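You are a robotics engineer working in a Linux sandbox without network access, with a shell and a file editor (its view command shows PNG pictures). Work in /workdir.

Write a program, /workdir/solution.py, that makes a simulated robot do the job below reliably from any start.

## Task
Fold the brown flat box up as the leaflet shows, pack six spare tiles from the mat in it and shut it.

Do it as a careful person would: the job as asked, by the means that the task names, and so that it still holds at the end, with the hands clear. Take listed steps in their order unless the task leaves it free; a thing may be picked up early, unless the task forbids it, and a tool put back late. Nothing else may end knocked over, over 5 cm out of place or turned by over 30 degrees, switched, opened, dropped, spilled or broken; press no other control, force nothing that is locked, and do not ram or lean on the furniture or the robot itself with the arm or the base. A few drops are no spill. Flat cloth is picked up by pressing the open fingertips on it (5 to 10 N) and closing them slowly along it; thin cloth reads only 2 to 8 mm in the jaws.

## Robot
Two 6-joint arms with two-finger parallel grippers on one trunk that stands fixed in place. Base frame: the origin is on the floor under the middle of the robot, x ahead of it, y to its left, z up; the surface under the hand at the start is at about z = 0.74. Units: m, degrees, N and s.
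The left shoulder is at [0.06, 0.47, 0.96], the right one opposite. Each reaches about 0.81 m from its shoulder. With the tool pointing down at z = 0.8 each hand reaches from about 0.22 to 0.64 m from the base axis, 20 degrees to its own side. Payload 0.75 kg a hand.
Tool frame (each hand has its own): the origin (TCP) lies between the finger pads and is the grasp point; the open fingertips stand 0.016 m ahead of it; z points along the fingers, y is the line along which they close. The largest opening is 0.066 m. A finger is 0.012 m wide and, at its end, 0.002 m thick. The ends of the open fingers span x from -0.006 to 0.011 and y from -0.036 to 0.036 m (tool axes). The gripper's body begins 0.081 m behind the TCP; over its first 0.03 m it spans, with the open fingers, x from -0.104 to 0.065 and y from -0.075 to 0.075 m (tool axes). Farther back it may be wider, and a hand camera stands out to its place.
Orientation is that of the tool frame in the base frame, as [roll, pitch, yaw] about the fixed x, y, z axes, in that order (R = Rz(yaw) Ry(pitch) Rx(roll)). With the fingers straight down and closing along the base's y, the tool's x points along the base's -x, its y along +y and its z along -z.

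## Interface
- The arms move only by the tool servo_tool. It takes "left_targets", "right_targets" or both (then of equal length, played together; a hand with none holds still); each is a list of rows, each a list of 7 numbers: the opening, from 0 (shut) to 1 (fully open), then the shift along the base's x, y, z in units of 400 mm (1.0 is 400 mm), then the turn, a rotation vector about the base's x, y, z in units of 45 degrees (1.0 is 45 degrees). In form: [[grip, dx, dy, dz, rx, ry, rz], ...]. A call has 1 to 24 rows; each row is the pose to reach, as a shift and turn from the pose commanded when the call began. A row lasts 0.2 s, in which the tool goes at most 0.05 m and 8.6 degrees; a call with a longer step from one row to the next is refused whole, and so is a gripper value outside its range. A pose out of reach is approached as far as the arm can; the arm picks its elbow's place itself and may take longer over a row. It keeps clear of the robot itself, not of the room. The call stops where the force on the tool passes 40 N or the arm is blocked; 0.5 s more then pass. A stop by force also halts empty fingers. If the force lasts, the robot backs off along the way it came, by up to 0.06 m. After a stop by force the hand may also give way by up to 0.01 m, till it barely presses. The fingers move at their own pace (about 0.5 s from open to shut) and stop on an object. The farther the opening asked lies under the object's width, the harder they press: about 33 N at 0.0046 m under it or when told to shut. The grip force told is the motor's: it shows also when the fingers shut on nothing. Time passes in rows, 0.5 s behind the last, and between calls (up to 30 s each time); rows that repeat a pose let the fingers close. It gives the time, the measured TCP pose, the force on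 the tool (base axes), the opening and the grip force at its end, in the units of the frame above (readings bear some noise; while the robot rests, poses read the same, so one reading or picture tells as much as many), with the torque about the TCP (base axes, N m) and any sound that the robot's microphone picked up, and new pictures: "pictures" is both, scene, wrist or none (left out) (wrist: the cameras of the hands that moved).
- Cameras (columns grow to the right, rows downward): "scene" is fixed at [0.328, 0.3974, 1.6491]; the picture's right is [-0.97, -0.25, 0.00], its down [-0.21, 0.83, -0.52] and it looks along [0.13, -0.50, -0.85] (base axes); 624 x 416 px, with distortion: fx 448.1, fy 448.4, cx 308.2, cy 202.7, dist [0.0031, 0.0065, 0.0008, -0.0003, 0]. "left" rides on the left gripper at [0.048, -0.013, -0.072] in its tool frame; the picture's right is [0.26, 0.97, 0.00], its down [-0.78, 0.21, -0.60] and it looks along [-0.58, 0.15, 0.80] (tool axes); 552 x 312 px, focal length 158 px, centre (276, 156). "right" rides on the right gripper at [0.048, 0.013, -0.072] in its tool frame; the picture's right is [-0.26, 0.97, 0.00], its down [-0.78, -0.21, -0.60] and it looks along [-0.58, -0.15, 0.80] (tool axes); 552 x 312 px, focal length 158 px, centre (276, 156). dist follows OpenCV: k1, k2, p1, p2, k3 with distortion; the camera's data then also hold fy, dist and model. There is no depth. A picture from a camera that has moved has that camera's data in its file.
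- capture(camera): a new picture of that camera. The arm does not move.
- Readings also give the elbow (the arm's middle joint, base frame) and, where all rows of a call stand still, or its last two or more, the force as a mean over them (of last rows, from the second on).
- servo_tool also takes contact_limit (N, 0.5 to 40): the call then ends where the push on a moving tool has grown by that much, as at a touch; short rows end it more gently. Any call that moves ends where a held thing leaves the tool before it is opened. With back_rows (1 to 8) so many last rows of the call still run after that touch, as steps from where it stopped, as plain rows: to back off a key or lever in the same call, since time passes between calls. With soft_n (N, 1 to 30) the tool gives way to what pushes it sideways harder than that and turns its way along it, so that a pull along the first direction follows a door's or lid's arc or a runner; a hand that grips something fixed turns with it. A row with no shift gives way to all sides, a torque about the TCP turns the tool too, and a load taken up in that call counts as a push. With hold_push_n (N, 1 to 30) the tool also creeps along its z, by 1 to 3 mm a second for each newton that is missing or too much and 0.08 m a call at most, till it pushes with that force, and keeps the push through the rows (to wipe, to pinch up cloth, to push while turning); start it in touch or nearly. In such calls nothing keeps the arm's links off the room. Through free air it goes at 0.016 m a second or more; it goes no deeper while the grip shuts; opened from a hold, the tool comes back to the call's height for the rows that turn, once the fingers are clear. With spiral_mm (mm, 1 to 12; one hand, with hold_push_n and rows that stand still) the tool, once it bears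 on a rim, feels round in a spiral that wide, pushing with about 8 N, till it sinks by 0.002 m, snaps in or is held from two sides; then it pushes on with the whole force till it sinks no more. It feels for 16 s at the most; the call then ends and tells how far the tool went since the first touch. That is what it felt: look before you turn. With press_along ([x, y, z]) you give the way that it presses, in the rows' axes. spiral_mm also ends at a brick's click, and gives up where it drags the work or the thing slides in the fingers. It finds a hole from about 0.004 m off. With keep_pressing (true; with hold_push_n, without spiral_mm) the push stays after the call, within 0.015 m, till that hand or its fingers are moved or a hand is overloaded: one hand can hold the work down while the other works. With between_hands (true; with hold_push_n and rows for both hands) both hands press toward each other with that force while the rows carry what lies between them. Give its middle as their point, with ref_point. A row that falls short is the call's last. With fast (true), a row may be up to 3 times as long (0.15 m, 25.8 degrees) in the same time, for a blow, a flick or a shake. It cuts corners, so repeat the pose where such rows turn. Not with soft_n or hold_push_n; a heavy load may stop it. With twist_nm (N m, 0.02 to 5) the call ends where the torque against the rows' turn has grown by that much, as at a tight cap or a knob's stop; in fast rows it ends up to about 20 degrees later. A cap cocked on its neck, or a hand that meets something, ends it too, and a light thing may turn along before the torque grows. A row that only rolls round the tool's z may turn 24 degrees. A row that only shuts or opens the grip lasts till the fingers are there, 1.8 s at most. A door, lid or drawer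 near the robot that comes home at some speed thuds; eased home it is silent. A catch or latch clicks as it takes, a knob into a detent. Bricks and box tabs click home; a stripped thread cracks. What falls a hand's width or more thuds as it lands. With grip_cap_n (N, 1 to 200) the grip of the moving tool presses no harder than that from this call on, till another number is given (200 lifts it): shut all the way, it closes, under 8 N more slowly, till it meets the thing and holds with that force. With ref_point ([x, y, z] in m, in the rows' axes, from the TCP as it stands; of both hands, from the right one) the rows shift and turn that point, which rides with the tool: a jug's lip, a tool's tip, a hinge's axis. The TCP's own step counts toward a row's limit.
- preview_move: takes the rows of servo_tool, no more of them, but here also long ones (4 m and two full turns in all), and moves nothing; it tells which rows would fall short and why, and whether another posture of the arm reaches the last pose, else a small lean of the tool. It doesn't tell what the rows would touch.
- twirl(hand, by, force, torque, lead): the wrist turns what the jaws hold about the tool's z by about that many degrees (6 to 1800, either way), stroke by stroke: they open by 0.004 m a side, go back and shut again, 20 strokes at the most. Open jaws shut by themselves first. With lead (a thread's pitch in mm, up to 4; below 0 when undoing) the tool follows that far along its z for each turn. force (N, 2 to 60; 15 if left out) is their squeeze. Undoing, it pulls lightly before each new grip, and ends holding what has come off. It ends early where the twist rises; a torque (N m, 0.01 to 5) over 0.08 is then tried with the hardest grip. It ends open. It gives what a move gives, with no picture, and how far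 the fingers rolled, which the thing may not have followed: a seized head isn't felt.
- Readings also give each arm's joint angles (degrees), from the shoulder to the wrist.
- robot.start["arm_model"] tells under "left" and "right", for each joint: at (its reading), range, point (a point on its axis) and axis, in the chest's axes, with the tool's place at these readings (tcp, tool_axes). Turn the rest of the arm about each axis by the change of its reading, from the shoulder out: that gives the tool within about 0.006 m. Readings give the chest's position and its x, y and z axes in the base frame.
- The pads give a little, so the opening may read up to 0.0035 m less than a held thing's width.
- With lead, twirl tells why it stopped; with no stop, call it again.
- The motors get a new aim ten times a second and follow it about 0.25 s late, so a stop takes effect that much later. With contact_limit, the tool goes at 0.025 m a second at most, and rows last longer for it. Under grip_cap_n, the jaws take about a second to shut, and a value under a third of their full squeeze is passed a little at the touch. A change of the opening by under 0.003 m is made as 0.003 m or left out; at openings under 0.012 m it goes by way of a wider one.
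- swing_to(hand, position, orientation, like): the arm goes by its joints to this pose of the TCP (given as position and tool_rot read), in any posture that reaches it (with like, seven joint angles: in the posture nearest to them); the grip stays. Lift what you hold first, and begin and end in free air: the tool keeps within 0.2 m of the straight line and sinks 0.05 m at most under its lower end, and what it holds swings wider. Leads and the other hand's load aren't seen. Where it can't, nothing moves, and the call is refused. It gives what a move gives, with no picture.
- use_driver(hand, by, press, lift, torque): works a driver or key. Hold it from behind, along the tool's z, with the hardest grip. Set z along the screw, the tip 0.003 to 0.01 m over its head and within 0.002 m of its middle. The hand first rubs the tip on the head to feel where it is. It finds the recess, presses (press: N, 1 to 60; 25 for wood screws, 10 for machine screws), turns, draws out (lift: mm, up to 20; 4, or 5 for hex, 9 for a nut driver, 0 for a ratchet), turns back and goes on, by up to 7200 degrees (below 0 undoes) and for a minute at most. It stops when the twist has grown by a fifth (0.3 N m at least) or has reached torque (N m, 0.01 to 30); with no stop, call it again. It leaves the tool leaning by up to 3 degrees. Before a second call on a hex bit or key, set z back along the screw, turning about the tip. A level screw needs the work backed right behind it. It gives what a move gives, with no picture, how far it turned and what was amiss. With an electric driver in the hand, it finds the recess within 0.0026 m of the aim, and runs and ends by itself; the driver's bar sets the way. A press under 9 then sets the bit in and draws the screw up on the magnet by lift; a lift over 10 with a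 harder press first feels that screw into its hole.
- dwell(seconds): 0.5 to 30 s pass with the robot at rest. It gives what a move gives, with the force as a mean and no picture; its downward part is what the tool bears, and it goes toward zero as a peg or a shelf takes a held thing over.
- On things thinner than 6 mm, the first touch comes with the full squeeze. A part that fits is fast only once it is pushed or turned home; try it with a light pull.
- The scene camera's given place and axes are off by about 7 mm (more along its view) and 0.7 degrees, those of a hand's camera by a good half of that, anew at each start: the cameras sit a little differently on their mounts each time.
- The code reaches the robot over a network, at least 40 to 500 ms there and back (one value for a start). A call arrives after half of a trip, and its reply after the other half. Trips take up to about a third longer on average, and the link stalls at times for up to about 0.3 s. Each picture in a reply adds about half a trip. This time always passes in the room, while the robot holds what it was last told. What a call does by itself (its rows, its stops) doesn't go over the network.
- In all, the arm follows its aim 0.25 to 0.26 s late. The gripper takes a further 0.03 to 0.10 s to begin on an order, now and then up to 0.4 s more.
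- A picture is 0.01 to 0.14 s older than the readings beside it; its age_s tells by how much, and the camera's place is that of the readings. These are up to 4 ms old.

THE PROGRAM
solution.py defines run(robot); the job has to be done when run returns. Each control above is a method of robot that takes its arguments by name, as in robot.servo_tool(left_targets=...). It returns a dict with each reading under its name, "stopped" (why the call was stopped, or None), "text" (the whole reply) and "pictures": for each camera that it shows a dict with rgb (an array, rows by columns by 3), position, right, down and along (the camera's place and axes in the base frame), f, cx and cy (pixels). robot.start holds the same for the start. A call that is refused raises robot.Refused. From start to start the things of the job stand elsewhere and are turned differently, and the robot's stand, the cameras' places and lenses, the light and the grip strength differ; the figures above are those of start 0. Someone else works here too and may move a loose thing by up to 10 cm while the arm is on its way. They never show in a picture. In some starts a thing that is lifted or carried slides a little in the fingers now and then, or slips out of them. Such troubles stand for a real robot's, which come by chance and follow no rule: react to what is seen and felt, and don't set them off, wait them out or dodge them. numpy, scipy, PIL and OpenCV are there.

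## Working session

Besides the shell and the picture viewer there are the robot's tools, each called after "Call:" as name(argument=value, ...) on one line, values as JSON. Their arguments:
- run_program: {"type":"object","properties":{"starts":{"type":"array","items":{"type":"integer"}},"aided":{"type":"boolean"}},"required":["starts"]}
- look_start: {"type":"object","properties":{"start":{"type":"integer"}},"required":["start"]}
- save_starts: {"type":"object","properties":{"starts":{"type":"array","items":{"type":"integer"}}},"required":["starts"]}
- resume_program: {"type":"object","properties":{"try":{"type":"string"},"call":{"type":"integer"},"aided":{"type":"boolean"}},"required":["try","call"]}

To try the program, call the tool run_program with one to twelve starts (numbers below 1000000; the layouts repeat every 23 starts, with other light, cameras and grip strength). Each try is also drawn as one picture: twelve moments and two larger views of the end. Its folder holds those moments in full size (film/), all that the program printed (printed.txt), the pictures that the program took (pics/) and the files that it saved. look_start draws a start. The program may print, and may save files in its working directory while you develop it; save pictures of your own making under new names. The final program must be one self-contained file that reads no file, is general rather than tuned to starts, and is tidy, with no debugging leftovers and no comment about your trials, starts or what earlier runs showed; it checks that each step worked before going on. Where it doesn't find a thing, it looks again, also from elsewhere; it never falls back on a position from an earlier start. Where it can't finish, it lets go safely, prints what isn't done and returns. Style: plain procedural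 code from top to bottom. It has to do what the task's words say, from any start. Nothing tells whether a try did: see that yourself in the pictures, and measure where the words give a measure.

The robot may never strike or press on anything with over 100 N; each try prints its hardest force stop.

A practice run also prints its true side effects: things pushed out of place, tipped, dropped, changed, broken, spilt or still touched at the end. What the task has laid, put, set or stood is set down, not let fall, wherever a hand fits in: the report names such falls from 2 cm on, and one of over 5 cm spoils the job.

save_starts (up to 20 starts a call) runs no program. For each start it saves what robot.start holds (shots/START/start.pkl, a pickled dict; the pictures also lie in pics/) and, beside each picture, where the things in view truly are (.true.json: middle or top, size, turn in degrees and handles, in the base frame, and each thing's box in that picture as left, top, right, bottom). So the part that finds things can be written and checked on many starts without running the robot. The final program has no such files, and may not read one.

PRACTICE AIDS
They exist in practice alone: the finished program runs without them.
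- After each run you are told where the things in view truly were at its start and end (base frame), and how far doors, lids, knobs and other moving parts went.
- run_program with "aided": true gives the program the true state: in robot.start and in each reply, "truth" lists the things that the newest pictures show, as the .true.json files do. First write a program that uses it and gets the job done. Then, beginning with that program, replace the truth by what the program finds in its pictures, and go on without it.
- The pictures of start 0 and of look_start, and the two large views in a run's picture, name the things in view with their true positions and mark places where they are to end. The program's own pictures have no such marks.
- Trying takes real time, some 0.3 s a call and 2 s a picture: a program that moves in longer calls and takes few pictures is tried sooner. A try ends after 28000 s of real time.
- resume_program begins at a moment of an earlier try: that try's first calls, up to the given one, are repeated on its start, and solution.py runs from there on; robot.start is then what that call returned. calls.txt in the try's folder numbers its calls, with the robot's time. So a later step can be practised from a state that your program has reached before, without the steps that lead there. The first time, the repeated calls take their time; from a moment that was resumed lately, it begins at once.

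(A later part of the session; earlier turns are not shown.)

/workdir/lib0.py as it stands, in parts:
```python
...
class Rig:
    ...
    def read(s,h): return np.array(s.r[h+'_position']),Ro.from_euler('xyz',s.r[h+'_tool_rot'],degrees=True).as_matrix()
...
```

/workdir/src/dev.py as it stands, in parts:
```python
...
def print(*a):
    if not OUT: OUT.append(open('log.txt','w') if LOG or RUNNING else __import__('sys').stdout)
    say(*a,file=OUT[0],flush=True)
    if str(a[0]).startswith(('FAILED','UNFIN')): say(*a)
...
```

```bash
cd /workdir && sed -n '1,/STEP 6/p' runs/099_start220/log.txt | grep -v "^   miss" | grep -E "side[LR]=|MARK|FIX|STOP" | cut -c1-200 | head -90
```

```text
MARK 0 STEP 0 finding the blank t0
MARK 18 STEP 1 raising the right side t22
43 t60 shut F [ 3 -2 25] gap 54.2/9 tip [119  -1   2] sideR=0(10) box[-3  3]+1 t0
45 t68 tipped F [ 4  5 22] gap 53.8/12 tip [118  -1   4] sideR=7(10) box[-3  3]+1 t0
46 t69 tipped F [ 4 -5 22] gap 53.6/13 tip [118  -1   6] sideR=12(10) box[-3  3]+1 t0
47 t71 tipped F [ 5 -7 23] gap 53.2/12 tip [117  -1   8] sideR=17(10) box[-3  3]+1 t0
48 t72 tipped F [ 5 -5 22] gap 48.2/0 tip [114  -1  10] sideR=2(10) box[-3  3]+1 t0
71 t110 shut F [ 6 -2 22] gap 55.2/8 tip [119  -3   2] sideR=2(10) box[-3  1]+0 t0
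73 t118 tipped F [ 3  1 24] gap 54.6/15 tip [118  -3   4] sideR=9(10) box[-4  1]+0 t0
74 t119 tipped F [ 5 -6 21] gap 54.4/14 tip [118  -3   6] sideR=14(10) box[-4  1]+0 t0
75 t121 tipped F [ 5 -8 24] gap 54.0/16 tip [117  -3   8] sideR=20(10) box[-4  1]+0 t0
76 t122 tipped F [ 4 -9 24] gap 53.4/14 tip [116  -3  10] sideR=25(10) box[-4  1]+0 t0
77 t124 tipped F [ 6 -8 25] gap 51.6/12 tip [116  -3  12] sideR=30(10) box[-4  2]+0 t0
78 t126 lean F [  7 -10  25] gap 50.0/9 tip [113  -3  15] sideR=43(10) box[-4  2]+1 t0
79 t128 lean F [ 8 -9 29] gap 48.0/9 tip [110  -3  19] sideR=55(10) box[-4  2]+1 t0
   STOPPED 80
87 t140 measured sideR 32 (1 looks) F [ 0 -2  1] gap 63.8/0 tip [ 177 -113   68] sideR=31(32) box[-2  4]+0 t0
98 t160 lean F [ 2 -7 20] gap 53.4/8 tip [106  -1   7] sideR=47(32) box[-3  3]+0 t0
99 t161 lean F [ 1 -5 18] gap 46.2/6 tip [102  -1  11] sideR=66(32) box[-3  3]+0 t0
100 t163 lean F [ 0 -6 18] gap 34.8/0 tip [95 -1 12] sideR=91(32) box[-3  3]+0 t0
101 t164 lean F [ 3 -5 22] gap 24.6/0 tip [90  0 11] sideR=111(32) box[-3  3]+0 t0
102 t166 lean F [ 2 -8 23] gap 12.4/3 tip [85  0  9] sideR=136(32) bearR=-2(0) fearR=-2(0) box[-3  3]+0 t0
103 t167 lean F [  8 -10  29] gap 10.6/5 tip [86  0  9] sideR=139(32) bearR=-8(0) fearR=-8(0) box[-3  3]+0 t0
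109 t178 measured sideR 78 (1 looks) F [ 0  4 -2] gap 65.6/0 tip [ 137 -100   69] sideR=75(78) box[-4  6]+0 t0
MARK 109 STEP 2 raising the left side t178
122 t200 moved F [ 0  0 -2] gap 61.6/0 tip [103   2  71] sideR=75(76) box[-2  3]+0 t0
137 t220 shut F [-14   0  15] gap 53.6/6 tip [-116    1    3] sideL=0(10) box[-5  2]+0 t0
139 t223 tipped F [-14  -1  22] gap 51.2/13 tip [-109    1    5] sideL=6(10) box[-11  -1]+0 t0
140 t225 tipped F [-11  -1  25] gap 51.2/13 tip [-109    1    6] sideL=11(10) box[-11  -1]+0 t0
141 t227 tipped F [-11   0  25] gap 50.8/13 tip [-108    1    8] sideL=16(10) box[-11  -1]+0 t0
142 t228 tipped F [-11   0  25] gap 50.4/12 tip [-108    0   10] sideL=20(10) box[-11  -1]+0 t0
143 t230 tipped F [-12  -1  24] gap 50.0/13 tip [-107    0   12] sideL=25(10) box[-11  -1]+0 t0
144 t232 lean F [-10  -1  26] gap 49.0/6 tip [-104    0   16] sideL=36(10) box[-12  -1]+0 t0
145 t234 lean F [-6  0 23] gap 46.8/7 tip [-102    0   19] sideL=46(10) box[-12  -1]+0 t0
153 t246 measured sideL 26 (1 looks) F [ 0  0 -3] gap 65.8/0 tip [-116  108   70] sideL=22(26) box[-6  1]+0 t0
162 t264 lean F [-8 -1 18] gap 56.8/6 tip [-106   -1    8] sideL=38(26) box[-6  1]+0 t0
163 t265 lean F [-4  0 22] gap 53.2/9 tip [-103   -2   13] sideL=54(26) box[-6  1]+0 t0
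164 t268 lean F [-5 -2 13] gap 47.8/6 tip [-100   -2   16] sideL=67(26) box[-6  1]+0 t0
165 t270 lean F [-2  0 21] gap 37.2/2 tip [-95  -1  16] sideL=88(26) box[-6  1]+0 t0
166 t271 lean F [ 5  0 24] gap 25.2/0 tip [-90  -1  14] sideL=111(26) box[-6  1]+0 t0
167 t273 lean F [-4  0 20] gap 14.2/0 tip [-87  -1  10] sideL=125(26) box[-6  1]+0 t0
168 t274 lean F [-7  0 20] gap 7.8/8 tip [-85  -2   9] sideL=136(26) fearL=-3(0) bearL=-3(0) box[-6  1]+0 t0
176 t286 measured sideL 78 (1 looks) F [-1  0 -1] gap 66.0/0 tip [-101  110   70] sideL=76(78) box[-5  0]+0 t0
MARK 176 STEP 3 folding the right ears in t286
202 t334 pinched F [-2 -1  0] gap 1.8/33 tip [102 107  25] bearR=0(84) sideR=89(76) box[1 0]-1 t0
204 t342 rolled F [-7  1 -4] gap 2.2/33 tip [87 35 26] bearR=158(84) sideR=86(76) box[2 0]-1 t0
210 t352 measured bearR 79 (1 looks) F [ 3 -1  0] gap 65.8/0 tip [203 119  67] bearR=83(79) sideR=76(75) box[ 2 -1]+0 t0
217 t366 pinched F [-2 -1 -1] gap 1.8/33 tip [ 101 -110   25] fearR=0(84) sideR=89(75) box[3 0]+0 t0
223 t382 measured fearR 85 (1 looks) F [-3 -2 -1] gap 65.8/0 tip [ 123 -104   67] fearR=84(85) sideR=76(77) box[2 2]-1 t0
MARK 227 STEP 4 folding the left ears in t391
246 t419 pinched F [5 0 2] gap 1.8/33 tip [-101  109   25] bearL=-1(84) sideL=89(78) box[-1 -3]+0 t0
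248 t427 rolled F [12  4  4] gap 2.6/33 tip [-87  38  26] bearL=156(84) sideL=86(78) box[ 0 -3]+0 t0
253 t436 measured bearL 81 (1 looks) F [4 0 0] gap 65.8/0 tip [-109   57   68] bearL=83(81) sideL=76(77) box[ 1 -3]-1 t0
260 t448 pinched F [3 3 1] gap 1.8/33 tip [-101 -110   24] fearL=0(84) sideL=90(77) box[-1 -1]-1 t0
268 t465 measured fearL 79 (1 looks) F [ 0 -1 -1] gap 65.8/0 tip [-74  55  69] sideL=76(78) fearL=83(79) box[ 0 -2]+0 t0
MARK 272 STEP 5 raising the front wall t474
MARK 376 STEP 6 creasing the rim t625
```

```bash
cd /workdir && cat > sides.py <<'EOF'
import glob,re,sys
for d in sorted(glob.glob('runs/09[5-9]_start*')+glob.glob('runs/1[0-9][0-9]_start*')):
    try: L=open(d+'/log.txt').read().split('\n')
    except: continue
    cur={}; out=[]; step=0; rolls=[]
    for l in L:
        m=re.match(r'MARK \d+ STEP (\d+)',l)
        if m:
            step=int(m.group(1))
            if step in (3,5,7): out.append('S%d R%s L%s'%(step,cur.get('sideR'),cur.get('sideL')))
        for k,v in re.findall(r'(\w+)=(-?\d+)\(',l): cur[k]=int(v)
        if step==7 and ' gripping ' in l: rolls.append('f%d eL%d eR%d'%(cur['front'],cur['fearL'],cur['fearR']))
    print(d[5:],' | '.join(out),'||',' ; '.join(rolls))
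EOF
python3 sides.py
```

```text
095_start100 S3 R79 L77 | S5 R80 L78 | S7 R80 L78 || f83 eL105 eR97
095_start101 S3 R80 L81 | S5 R81 L81 | S7 R81 L81 || f83 eL89 eR89
095_start104 S3 R82 L77 | S5 R83 L77 | S7 R83 L77 || f81 eL101 eR89
095_start107 S3 R76 L77 | S5 R77 L77 | S7 R77 L77 || f81 eL89 eR89
095_start108 S3 R81 L78 | S5 R81 L78 | S7 R81 L78 || f83 eL95 eR90 ; f89 eL89 eR90
095_start109 S3 R82 L79 | S5 R82 L79 | S7 R82 L79 || f79 eL89 eR89
095_start110 S3 R82 L81 | S5 R82 L81 | S7 R82 L81 || f84 eL104 eR91
095_start112 S3 R78 L80 | S5 R78 L81 | S7 R78 L81 || f82 eL90 eR95
095_start113 S3 R81 L75 | S5 R82 L75 | S7 R82 L75 || f82 eL113 eR95 ; f81 eL109 eR89
095_start92 S3 R86 L76 | S5 R86 L76 | S7 R86 L76 || f81 eL96 eR89
095_start95 S3 R83 L79 | S5 R83 L80 | S7 R83 L80 || f75 eL91 eR89
095_start98 S3 R80 L81 | S5 R80 L81 | S7 R80 L81 || f76 eL92 eR96
096_start116 S3 R82 L76 | S5 R83 L76 | S7 R83 L76 || f81 eL115 eR91
096_start118 S3 R81 L77 | S5 R81 L78 | S7 R81 L78 || f82 eL108 eR83
096_start120 S3 R77 L79 | S5 R78 L79 | S7 R78 L79 || f78 eL89 eR89
096_start122  || 
096_start125 S3 R77 L78 | S5 R77 L79 | S7 R77 L79 || f81 eL89 eR91
096_start128 S3 R81 L80 | S5 R81 L80 | S7 R81 L80 || f82 eL98 eR94
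096_start129 S3 R82 L78 | S5 R83 L78 | S7 R83 L78 || f83 eL105 eR89
096_start131 S3 R79 L82 | S5 R80 L82 | S7 R80 L82 || f82 eL89 eR90
096_start133 S3 R81 L81 | S5 R82 L82 | S7 R82 L82 || f83 eL89 eR89
096_start135 S3 R78 L76 | S5 R78 L77 | S7 R78 L77 || f80 eL89 eR89
096_start137 S3 R79 L81 | S5 R79 L82 | S7 R79 L82 || f81 eL89 eR99
096_start138 S3 R82 L79 | S5 R82 L79 | S7 R82 L79 || f83 eL96 eR89
099_start207 S3 R82 L78 | S5 R82 L78 | S7 R82 L78 || f82 eL96 eR89
099_start220 S3 R75 L76 | S5 R76 L76 | S7 R76 L76 || f76 eL105 eR105 ; f75 eL103 eR104 ; f70 eL92 eR95 ; f75 eL110 eR112 ; f66 eL93 eR92 ; f91 eL118 eR119 ; f80 eL109 eR109
099_start243 S3 R83 L80 | S5 R83 L80 | S7 R83 L80 || f76 eL91 eR89
099_start266 S3 R82 L80 | S5 R82 L80 | S7 R82 L80 || f83 eL94 eR89
099_start300 S3 R80 L77 | S5 R81 L78 | S7 R81 L78 || f79 eL89 eR89
099_start301 S3 R81 L79 | S5 R81 L79 | S7 R81 L79 || f77 eL89 eR89
099_start302 S3 R83 L79 | S5 R83 L80 | S7 R83 L80 || f80 eL89 eR89
099_start303 S3 R81 L79 | S5 R82 L79 | S7 R82 L79 || f85 eL94 eR89
```

```bash
cd /workdir && for d in runs/099_* runs/096_start1[23]* runs/095_start1*; do echo "== $d"; sed -n '/STEP 1 /,/STEP 3 /p' $d/log.txt | grep -B1 "measured side" | grep -v "^--" | tail -n 20 | grep -B1 -E "measured side. [78]" | grep -v "^--" | sed -E 's/box.*//; s/^[0-9]+ t[0-9]+ //' | cut -c1-150; done 2>/dev/null | head -170; sed -n 296,308p src/c_job.py
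```

```text
== runs/099_start207
lean F [12  9 28] gap 11.6/7 tip [85  2  9] sideR=141(32) bearR=-13(0) fearR=-13(0) 
measured sideR 75 (2 looks) F [-1 -2  1] gap 66.0/0 tip [ 177 -204   68] sideR=76(75) 
lean F [-8  0 22] gap 9.4/8 tip [-87  -1  11] fearL=-8(0) bearL=-8(0) 
measured sideL 79 (1 looks) F [-6  1 -1] gap 66.0/0 tip [-99 111  69] sideL=78(79) 
== runs/099_start220
lean F [  8 -10  29] gap 10.6/5 tip [86  0  9] sideR=139(32) bearR=-8(0) fearR=-8(0) 
measured sideR 78 (1 looks) F [ 0  4 -2] gap 65.6/0 tip [ 137 -100   69] sideR=75(78) 
lean F [-8  0 20] gap 7.8/6 tip [-85  -2   9] fearL=-5(0) bearL=-5(0) 
measured sideL 78 (1 looks) F [-1  0 -1] gap 66.0/0 tip [-101  110   70] sideL=76(78) 
== runs/099_start243
   FIX 90 sideR 74 66
measured sideR 74 (3 looks) F [ 0 -3  1] gap 66.0/0 tip [ 128 -125   68] sideR=74(74) 
lean F [ 6 -9 25] gap 11.8/6 tip [85  0 10] sideR=140(75) bearR=-10(0) fearR=-10(0) 
measured sideR 76 (1 looks) F [0 0 2] gap 66.0/0 tip [191 -83  67] sideR=80(76) 
lean F [ 7 -7 24] gap 13.5/7 tip [82  1 11] bearR=-18(0) fearR=-18(0) 
measured sideR 80 (1 looks) F [0 0 2] gap 66.0/0 tip [183 -84  68] fearR=-4(0) sideR=83(80) bearR=-4(0) 
lean F [-10   1  20] gap 6.7/10 tip [-85  -2   9]  
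measured sideL 83 (1 looks) F [1 1 0] gap 65.8/0 tip [-134  125   67] sideL=80(83) 
== runs/099_start266
lean F [ 9 -7 26] gap 5.2/11 tip [89  1  9]  
measured sideR 86 (1 looks) F [ 1  4 -2] gap 65.8/0 tip [192 -82  68] sideR=82(86) 
lean F [-9  2 21] gap 2.9/10 tip [-82  -1   8] fearL=-4(0) 
measured sideL 82 (1 looks) F [5 0 1] gap 66.0/0 tip [-141  126   70] sideL=80(82) 
== runs/099_start300
lean F [10  8 26] gap 7.7/12 tip [90  1  6] fearR=-9(0) bearR=-9(0) 
measured sideR 77 (2 looks) F [-1 -3 -2] gap 65.8/0 tip [157 124  68] sideR=77(77) 
lean F [ 9  7 24] gap 9.4/8 tip [89  3  6]  
measured sideR 80 (1 looks) F [ 0 -3  0] gap 65.6/0 tip [172  48  68] sideR=80(80) 
lean F [-12   1  23] gap 6.7/8 tip [-86   1   9] fearL=-8(0) bearL=-8(0) 
measured sideL 78 (1 looks) F [ 0  1 -1] gap 65.9/0 tip [-109  111   70] sideL=77(78) 
== runs/099_start301
lean F [11 -5 29] gap 10.2/8 tip [87  2  8] sideR=140(26) bearR=-11(0) fearR=-11(0) 
measured sideR 76 (2 looks) F [-1 -1  2] gap 66.0/0 tip [ 116 -111   67] sideR=77(76) 
lean F [11 -5 24] gap 11.3/8 tip [85  0  9] bearR=-11(0) fearR=-11(0) 
measured sideR 79 (1 looks) F [ 1  0 -3] gap 66.0/0 tip [179 -92  68] sideR=81(79) 
lean F [-9  1 22] gap 6.8/10 tip [-86  -1   9] fearL=-6(0) bearL=-6(0) 
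measured sideL 80 (1 looks) F [ 0  1 -1] gap 66.0/0 tip [-103  110   71] sideL=79(80) 
== runs/099_start302
lean F [10  3 29] gap 10.5/9 tip [85  0  9] sideR=142(30) bearR=-17(0) fearR=-17(0) 
measured sideR 77 (1 looks) F [2 3 2] gap 65.4/0 tip [ 149 -106   68] fearR=-5(0) sideR=78(77) bearR=-5(0) 
lean F [14  3 27] gap 8.1/13 tip [84  0  9] bearR=-18(0) fearR=-18(0) 
measured sideR 83 (2 looks) F [2 5 1] gap 66.0/0 tip [ 182 -209   69] fearR=-5(0) sideR=83(83) bearR=-5(0) 
lean F [-9  3 25] gap 5.3/10 tip [-85   2   8] fearL=-9(0) bearL=-9(0) 
measured sideL 80 (1 looks) F [-6  1 -2] gap 66.0/0 tip [-105  110   70] sideL=79(80) 
== runs/099_start303
lean F [  7 -11  30] gap 9.7/6 tip [86  2  9] bearR=-9(0) fearR=-9(0) 
measured sideR 75 (2 looks) F [ 2  3 -1] gap 65.5/0 tip [ 171 -187   68] sideR=76(75) 
lean F [ 7 -6 25] gap 9.2/7 tip [87  0  9] bearR=-11(0) fearR=-11(0) 
measured sideR 84 (1 looks) F [0 2 2] gap 66.0/0 tip [187 -82  68] sideR=81(84) 
lean F [-12  -1  23] gap 4.9/12 tip [-87  -1   9] fearL=-7(0) 
measured sideL 79 (1 looks) F [ 1  0 -3] gap 65.8/0 tip [-103  110   70] sideL=79(79) 
== runs/096_start120
   FIX 81 sideR 77 47
measured sideR 79 (2 looks) F [-1  0 -2] gap 66.0/0 tip [ 154 -193   70] sideR=77(79) 
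lean F [-10   0  23] gap 4.8/11 tip [-85  -1  10] fearL=-6(0) bearL=-6(0) 
measured sideL 82 (1 looks) F [ 4 -1  0] gap 66.0/0 tip [-103  111   70] sideL=79(82) 
== runs/096_start122
== runs/096_start125
lean F [12  6 28] gap 11.5/10 tip [85  0  9] sideR=142(30) bearR=-16(0) fearR=-16(0) 
measured sideR 79 (2 looks) F [2 5 1] gap 65.8/0 tip [ 140 -175   66] fearR=-4(0) sideR=77(79) bearR=-4(0) 
lean F [-6  2 21] gap 9.5/9 tip [-86   0  10] fearL=-8(0) bearL=-8(0) 
measured sideL 78 (1 looks) F [ 6 -1  0] gap 65.8/0 tip [-130  127   70] sideL=78(78) 
== runs/096_start128
lean F [ 5 -8 27] gap 11.8/5 tip [84  0  9] bearR=-9(0) fearR=-9(0) 
measured sideR 72 (1 looks) F [ 0  4 -2] gap 65.9/0 tip [189 -83  68] sideR=75(72) 
lean F [ 5 -7 25] gap 11.4/7 tip [85  0 10] bearR=-12(0) fearR=-12(0) 
measured sideR 77 (1 looks) F [1 0 2] gap 65.9/0 tip [190 -84  68] sideR=81(77) 
lean F [-9  0 22] gap 4.2/11 tip [-85   0   9]  
measured sideL 80 (1 looks) F [-4 -1  1] gap 65.9/0 tip [-147   95   71] sideL=80(80) 
== runs/096_start129
lean F [14  6 29] gap 11.6/6 tip [85 -1 12]  
measured sideR 82 (2 looks) F [4 6 0] gap 66.0/0 tip [ 163 -181   69] fearR=-2(0) sideR=82(82) bearR=-2(0) 
lean F [-9  2 19] gap 7.8/10 tip [-84   2  10] sideL=138(26) fearL=-5(0) bearL=-5(0) 
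measured sideL 80 (1 looks) F [ 9 -1  0] gap 66.0/0 tip [-149   99   69] sideL=78(80) 
== runs/096_start131
   STOPPED 65
measured sideR 79 (1 looks) F [ 2 -2  0] gap 64.8/0 tip [ 159 -106   68] sideR=79(79) 
lean F [-9  0 21] gap 8.6/7 tip [-88  -2  12] fearL=-5(0) bearL=-5(0) 
measured sideL 76 (1 looks) F [ 4  0 -1] gap 65.9/0 tip [-131  124   67] sideL=75(76) 
lean F [-9  0 21] gap 9.4/10 tip [-86  -2  12] fearL=-11(0) bearL=-11(0) 
measured sideL 86 (1 looks) F [ 8 -1  1] gap 65.9/0 tip [-130  123   68] sideL=82(86) 
== runs/096_start133
lean F [10 -9 27] gap 11.8/5 tip [83 -2  9] bearR=-9(0) fearR=-9(0) 
measured sideR 75 (1 looks) F [-2  3 -1] gap 65.9/0 tip [ 119 -111   68] sideR=75(75) 
lean F [ 8 -4 23] gap 14.4/10 tip [79 -2 10] sideR=142(76) bearR=-16(0) fearR=-16(0) 
measured sideR 83 (2 looks) F [ 0 -3 -1] gap 65.5/0 tip [ 145 -145   67] fearR=-4(0) sideR=81(83) bearR=-4(0) 
lean F [-5  0 20] gap 10.7/6 tip [-85  -1  10] sideL=137(26) fearL=-5(0) bearL=-5(0) 
measured sideL 75 (1 looks) F [2 0 1] gap 65.9/0 tip [-130  126   70] sideL=75(75) 
lean F [-9  0 20] gap 9.2/5 tip [-85   0   9]  
measured sideL 84 (1 looks) F [7 0 1] gap 65.9/0 tip [-131  124   67] sideL=81(84) 
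== runs/096_start135
lean F [12  9 28] gap 10.9/7 tip [85  2  8] sideR=142(33) bearR=-15(0) 
measured sideR 79 (1 looks) F [2 4 0] gap 66.0/0 tip [ 126 -102   67] fearR=-2(0) sideR=78(79) bearR=-2(0) 
lean F [-7 -1 21] gap 10.7/9 tip [-86  -2  11] sideL=139(32) fearL=-8(0) bearL=-8(0) 
measured sideL 77 (1 looks) F [7 0 1] gap 66.0/0 tip [-129  126   69] sideL=76(77) 
== runs/096_start137
lean F [ 5  8 28] gap 12.5/6 tip [85  4  9] bearR=-13(0) fearR=-13(0) 
measured sideR 77 (2 looks) F [-2  5  0] gap 66.0/0 tip [192  24 108] sideR=79(77) 
lean F [-8  2 21] gap 8.6/7 tip [-86  -1  10] fearL=-6(0) bearL=-6(0) 
measured sideL 76 (1 looks) F [ 5 -1  1] gap 65.8/0 tip [-133  127   69] sideL=76(76) 
lean F [-9  1 22] gap 8.9/8 tip [-86   1  11] fearL=-8(0) bearL=-8(0) 
measured sideL 84 (1 looks) F [ 6 -1  0] gap 66.0/0 tip [-131  125   70] sideL=81(84) 
== runs/096_start138
   FIX 84 sideR 78 56
measured sideR 76 (3 looks) F [ 0 -1 -2] gap 65.9/0 tip [ 186 -233   63] sideR=78(76) 
lean F [15  8 29] gap 9.6/8 tip [85  1  8] bearR=-15(0) fearR=-15(0) 
measured sideR 80 (2 looks) F [2 5 1] gap 65.9/0 tip [ 177 -165   68] fearR=-3(0) sideR=82(80) bearR=-3(0) 
lean F [-11   0  23] gap 7.8/8 tip [-87   0   9] fearL=-9(0) bearL=-8(0) 
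measured sideL 81 (1 looks) F [-7 -1 -1] gap 65.9/0 tip [-101  110   69] sideL=79(81) 
== runs/095_start100
lean F [ 9 -1 29] gap 11.2/7 tip [84  0  9] bearR=-18(0) fearR=-18(0) 
measured sideR 80 (2 looks) F [-4 -2 -2] gap 66.0/0 tip [ 133 -149   68] fearR=-4(0) sideR=79(80) bearR=-4(0) 
lean F [-11   1  21] gap 4.6/10 tip [-85  -1  10] fearL=-6(0) bearL=-6(0) 
measured sideL 77 (1 looks) F [-3  0  0] gap 65.6/0 tip [-133  125   67] sideL=77(77) 
== runs/095_start101
lean F [10  6 30] gap 7.6/10 tip [88  2  6] bearR=-8(0) fearR=-8(0) 
measured sideR 75 (2 looks) F [0 3 0] gap 66.0/0 tip [163 118  68] sideR=76(75) 
lean F [ 7  8 30] gap 9.9/8 tip [86  3  8] sideR=139(76) bearR=-9(0) fearR=-9(0) 
measured sideR 79 (1 looks) F [ 0  0 -4] gap 65.5/0 tip [174  40  69] sideR=80(79) 
lean F [-7  1 22] gap 9.9/8 tip [-85  -1   9] sideL=138(25) fearL=-8(0) bearL=-8(0) 
measured sideL 77 (1 looks) F [-6  1 -1] gap 65.5/0 tip [-101  111   71] sideL=77(77) 
lean F [-9  1 18] gap 9.9/8 tip [-84  -1  10] fearL=-8(0) bearL=-8(0) 
measured sideL 84 (1 looks) F [-5  2 -1] gap 66.0/0 tip [-130  126   66] sideL=81(84) 
== runs/095_start104
lean F [14 -3 29] gap 10.2/6 tip [87  0  7] fearR=-9(0) bearR=-9(0) 
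measured sideR 72 (2 looks) F [ 1  0 -2] gap 66.0/0 tip [184 189  67] sideR=75(72) 
lean F [14 -2 26] gap 10.9/8 tip [85  1  8] sideR=141(72) fearR=-13(0) bearR=-13(0) 
measured sideR 76 (1 looks) F [-1  0 -2] gap 66.0/0 tip [198  66  70] sideR=81(76) 
lean F [14 -1 23] gap 14.3/6 tip [79  1 10] sideR=141(76) fearR=-14(0) bearR=-14(0) 
measured sideR 80 (1 looks) F [-1  1  2] gap 66.0/0 tip [193  67  69] bearR=-2(0) sideR=82(80) fearR=-2(0) 
lean F [-11   1  20] gap 5.1/10 tip [-88   0  12] fearL=-5(0) bearL=-5(0) 
measured sideL 80 (1 looks) F [-4  0 -1] gap 66.0/0 tip [-129  125   67] sideL=77(80) 
== runs/095_start107
   STOPPED 70
measured sideR 78 (1 looks) F [ 0  0 -4] gap 63.2/0 tip [149 -69  68] fearR=-5(0) sideR=76(78) 
lean F [-9  1 21] gap 2.6/12 tip [-87   0  10]  
measured sideL 79 (1 looks) F [ 1  0 -1] gap 66.0/0 tip [-148   94   68] sideL=77(79) 
== runs/095_start108
   FIX 64 sideR 75 84
measured sideR 76 (2 looks) F [-1  1 -4] gap 66.0/0 tip [ 148 -145   68] sideR=75(76) 
lean F [10 -8 25] gap 9.9/8 tip [85 -1  9] sideR=140(76) bearR=-11(0) fearR=-11(0) 
measured sideR 86 (1 looks) F [-1  1  2] gap 66.0/0 tip [178 -78  68] sideR=81(86) 
lean F [-10  -1  21] gap 7.1/10 tip [-88  -3  11] fearL=-6(0) bearL=-6(0) 
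measured sideL 79 (1 looks) F [ 1  0 -3] gap 66.0/0 tip [-134  124   64] sideL=78(79) 
== runs/095_start109
lean F [12 -8 30] gap 10.1/10 tip [86  0  7] sideR=141(28) bearR=-14(0) fearR=-14(0) 
measured sideR 73 (1 looks) F [-2  3 -2] gap 65.8/0 tip [190 -71  68] fearR=-2(0) sideR=77(73) bearR=-2(0) 
lean F [11 -8 22] gap 10.8/7 tip [85 -1  8]  
measured sideR 79 (1 looks) F [ 1 -2  0] gap 65.6/0 tip [186 -71  69] fearR=-2(0) sideR=82(79) bearR=-2(0) 
lean F [-9 -1 21] gap 8.6/9 tip [-85  -2   9] fearL=-10(0) bearL=-10(0) 
measured sideL 82 (2 looks) F [ 1  0 -2] gap 66.0/0 tip [-131  125   69] sideL=79(82) 
== runs/095_start110
lean F [13 -6 29] gap 11.1/6 tip [86 -1  7] sideR=139(33) bearR=-9(0) fearR=-9(0) 
measured sideR 74 (1 looks) F [-2  3 -3] gap 65.7/0 tip [ 122 -108   68] sideR=74(74) 
lean F [11 -5 27] gap 14.1/7 tip [80 -1  8] sideR=143(74) bearR=-18(0) fearR=-18(0) 
measured sideR 85 (1 looks) F [ 0  0 -3] gap 66.0/0 tip [180 -66  69] fearR=-4(0) sideR=82(85) bearR=-4(0) 
lean F [-8  0 20] gap 8.1/8 tip [-83   0   9] fearL=-5(0) bearL=-5(0) 
measured sideL 77 (1 looks) F [-5  1  0] gap 65.7/0 tip [-131  126   70] sideL=76(77) 
lean F [-8  2 21] gap 9.9/6 tip [-83  -1   9]  
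measured sideL 83 (1 looks) F [ 7 -1  1] gap 66.0/0 tip [-129  124   68] sideL=81(83) 
== runs/095_start112
lean F [12  8 28] gap 10.1/7 tip [85  1  9] bearR=-11(0) 
measured sideR 79 (1 looks) F [-1 -2 -1] gap 65.9/0 tip [ 131 -100   67] sideR=78(79) bearR=-2(0) 
lean F [-10   0  22] gap 6.3/10 tip [-85   0  11] fearL=-9(0) bearL=-9(0) 
measured sideL 81 (1 looks) F [-5  0 -1] gap 65.5/0 tip [-109  111   70] sideL=80(81) 
== runs/095_start113
lean F [14 10 30] gap 9.7/8 tip [87  0  9] bearR=-12(0) fearR=-12(0) 
measured sideR 76 (1 looks) F [ 0  3 -1] gap 65.9/0 tip [ 142 -102   69] sideR=76(76) 
lean F [11  7 29] gap 10.9/7 tip [84 -1 10] bearR=-14(0) fearR=-14(0) 
    tool.push, tool.press, wide = np.array([0, 0, -10.0]), 18, min(FULL_GAP, span + 12)
    lever(rig, tool, [(axis, wide, wide)], grip_cap_n=9)
    lever(rig, tool, [(axis, span, span - 3), (axis, span, span - 9)])
    note(rig, 'right', 'shut')  #dev


def leave_edge(rig, tool, axis):
    tool.push = np.array([0, 0, -1.0])
    lever(rig, tool, [(axis, rig.arms['right'].gap, rig.arms['right'].grip), (axis - 4, FULL_GAP, FULL_GAP)], (6, 4))
    go(rig, 'right', tool.hinge @ across(-tool.inset, 7, 92, tool.stance[0], FULL_GAP))


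def level_axis(span):
```

```bash
cd /workdir && cat src/d_tiles.py
```

```text
# ---------------------------------------------------------------- tiles
TILE = (45.0, 18.0)
MAT_TOP = 8.0
# A tile that stands on edge or leans looks about this narrow from above, and is gripped as if it lay this high.
NARROW, UPSET = 25.0, 19.0
# Places in the box: x, y, and whether the fingers close along the box's x there.
SLOTS = [(54, 40, 1), (-54, 40, 1), (0, 42, 0), (56, -18, 0), (0, -18, 0), (-56, -18, 0)]
LOOKOUTS = [('left', 320, 10), ('left', 370, 260), ('left', 500, 190), ('left', 400, 40), ('left', 290, 180), ('right', 400, -120), ('right', 520, -260), ('right', 290, -240)]


def apart(a, b):
    return np.hypot(a[0] - b[0], a[1] - b[1])


def tile_kernel(width, yaw, step):
    """A filter for a red rectangle with nothing red around it."""
    axis = np.arange(-int(40 / step), int(40 / step) + 1) * step
    X, Y = np.meshgrid(axis, axis, indexing='ij')
    c, s = np.cos(np.radians(yaw)), np.sin(np.radians(yaw))
    out = np.maximum(np.abs(c * X + s * Y) - width / 2, np.abs(c * Y - s * X) - TILE[0] / 2)
    inside, ring = np.clip(-out / 2, 0, 1) * (0.3 + np.exp(out / 5)), np.clip(out / 2, 0, 1) * np.clip((6 - out) / 2, 0, 1)
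    return (inside / inside.sum() - 0.6 * ring / ring.sum()).astype(np.float32)


def find_tiles(rig, camera, picture, middle, reach, step=1.5):
    """The tiles in a square of the table, as (x, y, yaw, height of what they lie on or UPSET)."""
    image, eye, found = redness(picture), camera_pose(rig, camera)[:3, 3], []
    xs, ys = (c + np.arange(-reach - 40, reach + 40, step) for c in middle[:2])
    for level in (MAT_TOP, THICK / 2):
        top, foot = (from_above(rig, camera, picture, image, xs, ys, level + z) for z in (TILE[1], 0))
        red = [np.where(v[..., 1] > 0.5, np.clip((v[..., 0] - 0.08) / 0.2, 0, 1), 0.4) for v in (top, foot)]
        solid = np.minimum(*red).astype(np.float32)
        green = cv2.blur((foot[..., 0] * foot[..., 1] < -0.13).astype(np.float32), (int(80 / step),) * 2)
        yaws = np.arange(0, 90, 5.0)
        flat = np.array([cv2.filter2D(solid, -1, tile_kernel(TILE[0], yaw, step)) for yaw in yaws])
        upset = np.array([0.9 * cv2.filter2D(solid, -1, tile_kernel(NARROW, 2 * yaw, step)) for yaw in yaws])
        best = cv2.GaussianBlur(np.maximum(flat, upset).max(0), (0, 0), 0.7)
        while best.max() > 0.5:
            i, j = np.unravel_index(best.argmax(), best.shape)
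            best[np.hypot(*np.meshgrid(xs - xs[i], ys - ys[j], indexing='ij')) < 41] = 0
            lies_flat = flat[:, i, j].max() > upset[:, i, j].max()
            scores, share, height = (flat, 4, level) if lies_flat else (upset, 2, UPSET)
            yaw = np.degrees(np.angle(np.exp(20 * scores[:, i, j] + 4j * np.radians(yaws)).sum())) / share
            if (green[i, j] > 0.12) == (level == MAT_TOP) and all(apart((xs[i], ys[j]), tile) > 30 for tile in found):
                nearer = (height == UPSET) * (eye[:2] - (xs[i], ys[j])) * 13 / (eye[2] - TABLE - 32)
                found.append(np.array([*(xs[i], ys[j]) + nearer, yaw, height]))
                DEBUG.append((round(float(flat[:, i, j].max()), 2), round(float(upset[:, i, j].max()), 2)))  #dev
    return found


def tile_frame(tile, quarter=0):
    return frame([tile[0], tile[1], TABLE + tile[3]], turn([0, 0, tile[2] + 90 * quarter]))


def slot_place(rig, slot):
    return np.array([*apply(box_pose(rig), [*slot[:2], 0])[:2], rig.state[SLOT['box'][5]], THICK])


def squarely_near(tile, spot, within):
    return apart(tile, spot) < within and abs((tile[2] - spot[2] + 45) % 90 - 45) < 15 and tile[3] != UPSET


def in_slot(rig, tile, slot):
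    """Whether a tile lies flat and square in this place, or is near a place that was filled before."""
    spot = slot_place(rig, slot)
    return apart(tile, spot) < 22 if slot in rig.packed else squarely_near(tile, spot, 12)


def loose(rig, tile):
    return not any(in_slot(rig, tile, slot) for slot in rig.packed)


def misses(rig, tile):
    """How often a hand has reached in vain for a tile at this spot."""
    return sum(apart(tile, spot) < 25 for spot in rig.missed)


def loose_tiles(rig, hand, spot, reach):
    """Looks around a spot with the hand's camera. Returns the tiles that are not packed, the nearest first."""
    found = find_tiles(rig, hand, look(rig, hand), spot, reach, 1 if reach < 150 else 2)
    rig.tiles = [tile for tile in found if tile[0] < LEAFLET_X and tile[1] > -480]
    return sorted((tile for tile in rig.tiles if loose(rig, tile)), key=lambda tile: apart(tile, spot))


def look_out(rig, hand, x, y):
    park(rig, HANDS[hand == 'left'])
    travel(rig, hand, frame([x, y, 1000], DOWN), FULL_GAP)


def search_tile(rig):
    """Looks over the table from one place after another for a tile outside the box."""
    for hand, x, y in LOOKOUTS:
        look_out(rig, hand, x, y)
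        for tile in loose_tiles(rig, hand, rig.ferry, 440):
            if not inside(rig, tile) and misses(rig, tile) < 2:
                return tile
    raise Unfinished('only %d tiles are in the box, and no other is in sight' % len(rig.packed))


def ferry_spot(rig):
    """A bare spot of the table in front of the box that both hands reach."""
    look_out(rig, *LOOKOUTS[0])
    picture, xs, ys = look(rig, 'left'), np.arange(240, 480, 4.0), np.arange(-200, 100, 4.0)
    top = from_above(rig, 'left', picture, redness(picture), xs, ys, 0)
    bare = (np.abs(top[..., 0] * top[..., 1]) < 0.15).astype(np.uint8)
    room = 4 * np.minimum(cv2.distanceTransform(bare, cv2.DIST_L2, 5), 99)
    X, Y = np.meshgrid(xs, ys, indexing='ij')
    ahead = -74 - apply(np.linalg.inv(box_pose(rig)), np.dstack([X, Y, X]))[..., 1]
    best = np.argmax(np.minimum(np.minimum(room, ahead - 15), 55) - 0.1 * np.hypot(X - 360, Y + 40))
    return np.array([X.flat[best], Y.flat[best], rig.state[SLOT['box'][5]], 0])


def finger_room(rig, tile, quarter):
    """How far from other tiles and from the box's walls the fingers stay beside a tile, up to what is plenty."""
    tips = apply(tile_frame(tile, quarter), [(x, y, 0) for x in (-7, 7) for y in (-26, 26)])
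    rooms = [np.abs(apply(np.linalg.inv(tile_frame(other)), tips)[:, :2]).max(1).min() - TILE[0] / 2
             for other in rig.tiles if apart(other, tile) > 30]
    walls = np.abs((np.abs(apply(np.linalg.inv(box_pose(rig)), tips)[:, :2]) - (101, 71)).max(1)).min() - 15
    return min(14, walls, *rooms)


def in_box(rig, tile):
    return apply(np.linalg.inv(box_pose(rig)), [*tile[:2], TABLE])[:2]


def inside(rig, tile):
    return (np.abs(in_box(rig, tile)) < (101, 70)).all()


def off_walls(rig, tile):
    """The spot nearest to a tile at which a finger clears the front wall and the sides."""
    x, y = in_box(rig, tile)
    if inside(rig, tile):
        x, y = np.clip(x, -85, 85), max(y, -49)
    elif abs(x) < 101 and y < 0:
        y = min(y, -90)
    elif abs(y) < 74:
        x = np.sign(x) * max(abs(x), 118)
    return np.r_[apply(box_pose(rig), [x, y, 0])[:2], tile[2:]]


def tile_grip(spot, quarter, pitch, z):
    return moved(tile_frame(spot, quarter) @ tool_pose([0, 0, 6], turn([0, pitch, 0]) @ [0, 0, -1], [0, 1, 0]), [0, 0, z])


def plan_carry(rig, hand, tile, goal, quarters):
    """The hand's poses on the tile and at the goal. An upset tile is taken by its length and tipped over on the bare spot."""
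    rooms, tip = {a: finger_room(rig, tile, a) for a in range(4)}, 0
    if tile[3] == UPSET:
        tile, goal = off_walls(rig, tile), np.r_[rig.ferry[:3], UPSET]
        rooms, quarters, tip = {0: 9, 2: 9}, range(4), -34
    for pitch in (0, 14, -14, 28, -28):
        plans = [(tile_grip(tile, a, pitch, 0), tile_grip(goal, b, pitch + tip, 0)) for a in rooms for b in quarters if rooms[a] > max(rooms.values()) - 4]
        path = lambda plan: [moved(T, [0, 0, 60]) for T in plan]
        plan = easiest(rig, hand, [plan for plan in plans if np.linalg.norm(difference(*plan)[3:]) < 150], path)
        if strain(rig.arms[hand], path(plan)) < 0.6:
            break
    return *plan, np.clip(52 + max(rooms.values()), 54, FULL_GAP)


def carry_tile(rig, hand, tile, goal, quarters):
    """Takes a tile and sets it down at goal, turned by one of these quarter turns. Returns whether it got there."""
    arm, above = rig.arms[hand], lambda T, z: moved(T, [0, 0, z])
    pick, lay, gap = plan_carry(rig, hand, tile, goal, quarters)
    rig.missed.append(tile)
    for _ in range(4):
        travel(rig, hand, above(pick, 60), FULL_GAP)
        seen = next(iter(loose_tiles(rig, hand, tile, 130)), None)
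        if inside(rig, tile) and (seen is None or apart(seen, tile) > 25):
            break
        if seen is None:
            return False
        period = 180 if seen[3] == UPSET else 90
        seen[2] = tile[2] + (seen[2] - tile[2] + period / 2) % period - period / 2
        tile, before = seen, pick
        pick, lay, gap = plan_carry(rig, hand, tile, goal, quarters)
        if np.linalg.norm(difference(pick, before)) < 25:
            break
    place(rig, hand, above(pick, 25), gap)
    go(rig, hand, pick, pace=(8, 4))
    if fingertip(rig, hand)[2] < apply(pick, TIP)[2] + 8:
        go(rig, hand, aimed_pose(rig, hand), 0, rest=4, grip_cap_n=25)
    note(rig, hand, 'gripped'); print('   tile', tile)  #dev
    held = abs(arm.gap - TILE[0]) < 5
    if held:
        rig.missed.pop()
        rig.carrying, height = True, 55 if hand == 'right' else 36
        SABOTAGE(rig, hand, pick, lay)  #dev
        glide(rig, {hand: [(above(T, height), 0) for T in (pick, lay)]}, pace=(15, 6))
        place(rig, hand, above(lay, 24))
        rig.carrying = False
        go(rig, hand, above(lay, -2), pace=(7, 4), rest=1)
        note(rig, hand, 'lowered')  #dev
    go(rig, hand, aimed_pose(rig, hand), TILE[0] + 7, rest=3)
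    go(rig, hand, above(aimed_pose(rig, hand), 70), pace=(10, 4))
    return held and tile[3] != UPSET


def drag_tile(rig, tile, goal):
    """Presses the shut fingertips on a tile that lies flat in the box and slides it to goal."""
    pose = lambda spot, z, yaw: tool_pose([*spot[:2], TABLE + THICK + TILE[1] + z], [0, 0, -1], turn([0, 0, yaw]) @ [0, 1, 0])
    yaw = easiest(rig, 'right', goal[2] + np.arange(0, 360, 90), lambda yaw: [pose(tile, 0, yaw)])
    travel(rig, 'right', pose(tile, 50, yaw), 0)
    place(rig, 'right', pose(tile, 6, yaw))
    for spot in (tile, goal):
        go(rig, 'right', pose(spot, 0, yaw), pace=(4, 4), push={'right': ([0, 0, -6], TIP)}, rest=1)
    note(rig, 'right', 'slid')  #dev
    go(rig, 'right', pose(goal, 50, yaw), pace=(8, 4))


def clears_lid(rig, tile):
    """Whether a tile in the box leaves room for the lid's wings and flap and for the back wall."""
    corners = apply(np.linalg.inv(box_pose(rig)) @ tile_frame(tile), TILE[0] / 2 * np.array([(1, 1, 0), (1, -1, 0), (-1, 1, 0), (-1, -1, 0)]))
    return (np.abs(corners[:, :2] - (0, 10)) < (90, 66)).all()


def check_tiles(rig):
    """Looks into the box from above and notes which of its places hold a tile. Returns the tiles that lie elsewhere in it."""
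    x, y = box_pose(rig)[:2, 3]
    park(rig, 'left')
    travel(rig, 'right', frame([x - 30, y - 10, 930], DOWN), FULL_GAP)
    inspect(rig, 'right')
    rig.tiles = find_tiles(rig, 'right', look(rig, 'right'), (x, y), 110, 1)
    stowed = [tile for tile in rig.tiles if clears_lid(rig, tile)]
    rig.packed = [slot for slot in SLOTS if any(in_slot(rig, tile, slot) for tile in stowed)]
    tilenote(rig)  #dev
    return [tile for tile in rig.tiles if inside(rig, tile) and loose(rig, tile)]


def next_move(rig, strays):
    """A tile that lies astray in the box, or None if there is none, and the place to fill next. Upset tiles come first."""
    def cost(move):
        tile, spot = move[0], slot_place(rig, move[1])
        in_the_way = sum(apart(other, spot) < 46 for other in strays if other is not tile)
        return apart(tile, spot) + 200 * in_the_way - 900 * (tile[3] == UPSET)

    empty = [slot for slot in SLOTS if slot not in rig.packed]
    return min(((tile, slot) for tile in strays for slot in empty), key=cost, default=(None, empty[0]))


def pack_tiles(rig):
    """The left hand brings each tile from the mat to where the right hand reaches it; the right hand lays it in the box."""
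    move_box(rig, (390, -215, 214))
    rig.missed = []
    for _ in range(20):
        strays = check_tiles(rig)
        if len(rig.packed) == len(SLOTS):
            return
        tile, slot = next_move(rig, strays)
        goal = slot_place(rig, slot)
        if strays and (squarely_near(tile, goal, 35) or tile[3] != UPSET and misses(rig, tile)):
            drag_tile(rig, tile, goal)
            rig.missed = [spot for spot in rig.missed if not inside(rig, spot)]
            continue
        rig.ferry = ferry_spot(rig)
        if not strays:
            tile = search_tile(rig)
        if apart(tile, rig.arms['right'].points[1]) > 570:
            park(rig, 'right')
            if not carry_tile(rig, 'left', tile, rig.ferry, (1, 3)):
                continue
            tile = rig.ferry
        park(rig, 'left')
        carry_tile(rig, 'right', tile, goal, (slot[2], slot[2] + 2))
    raise Unfinished('only %d tiles are in the box' % len(rig.packed))
```

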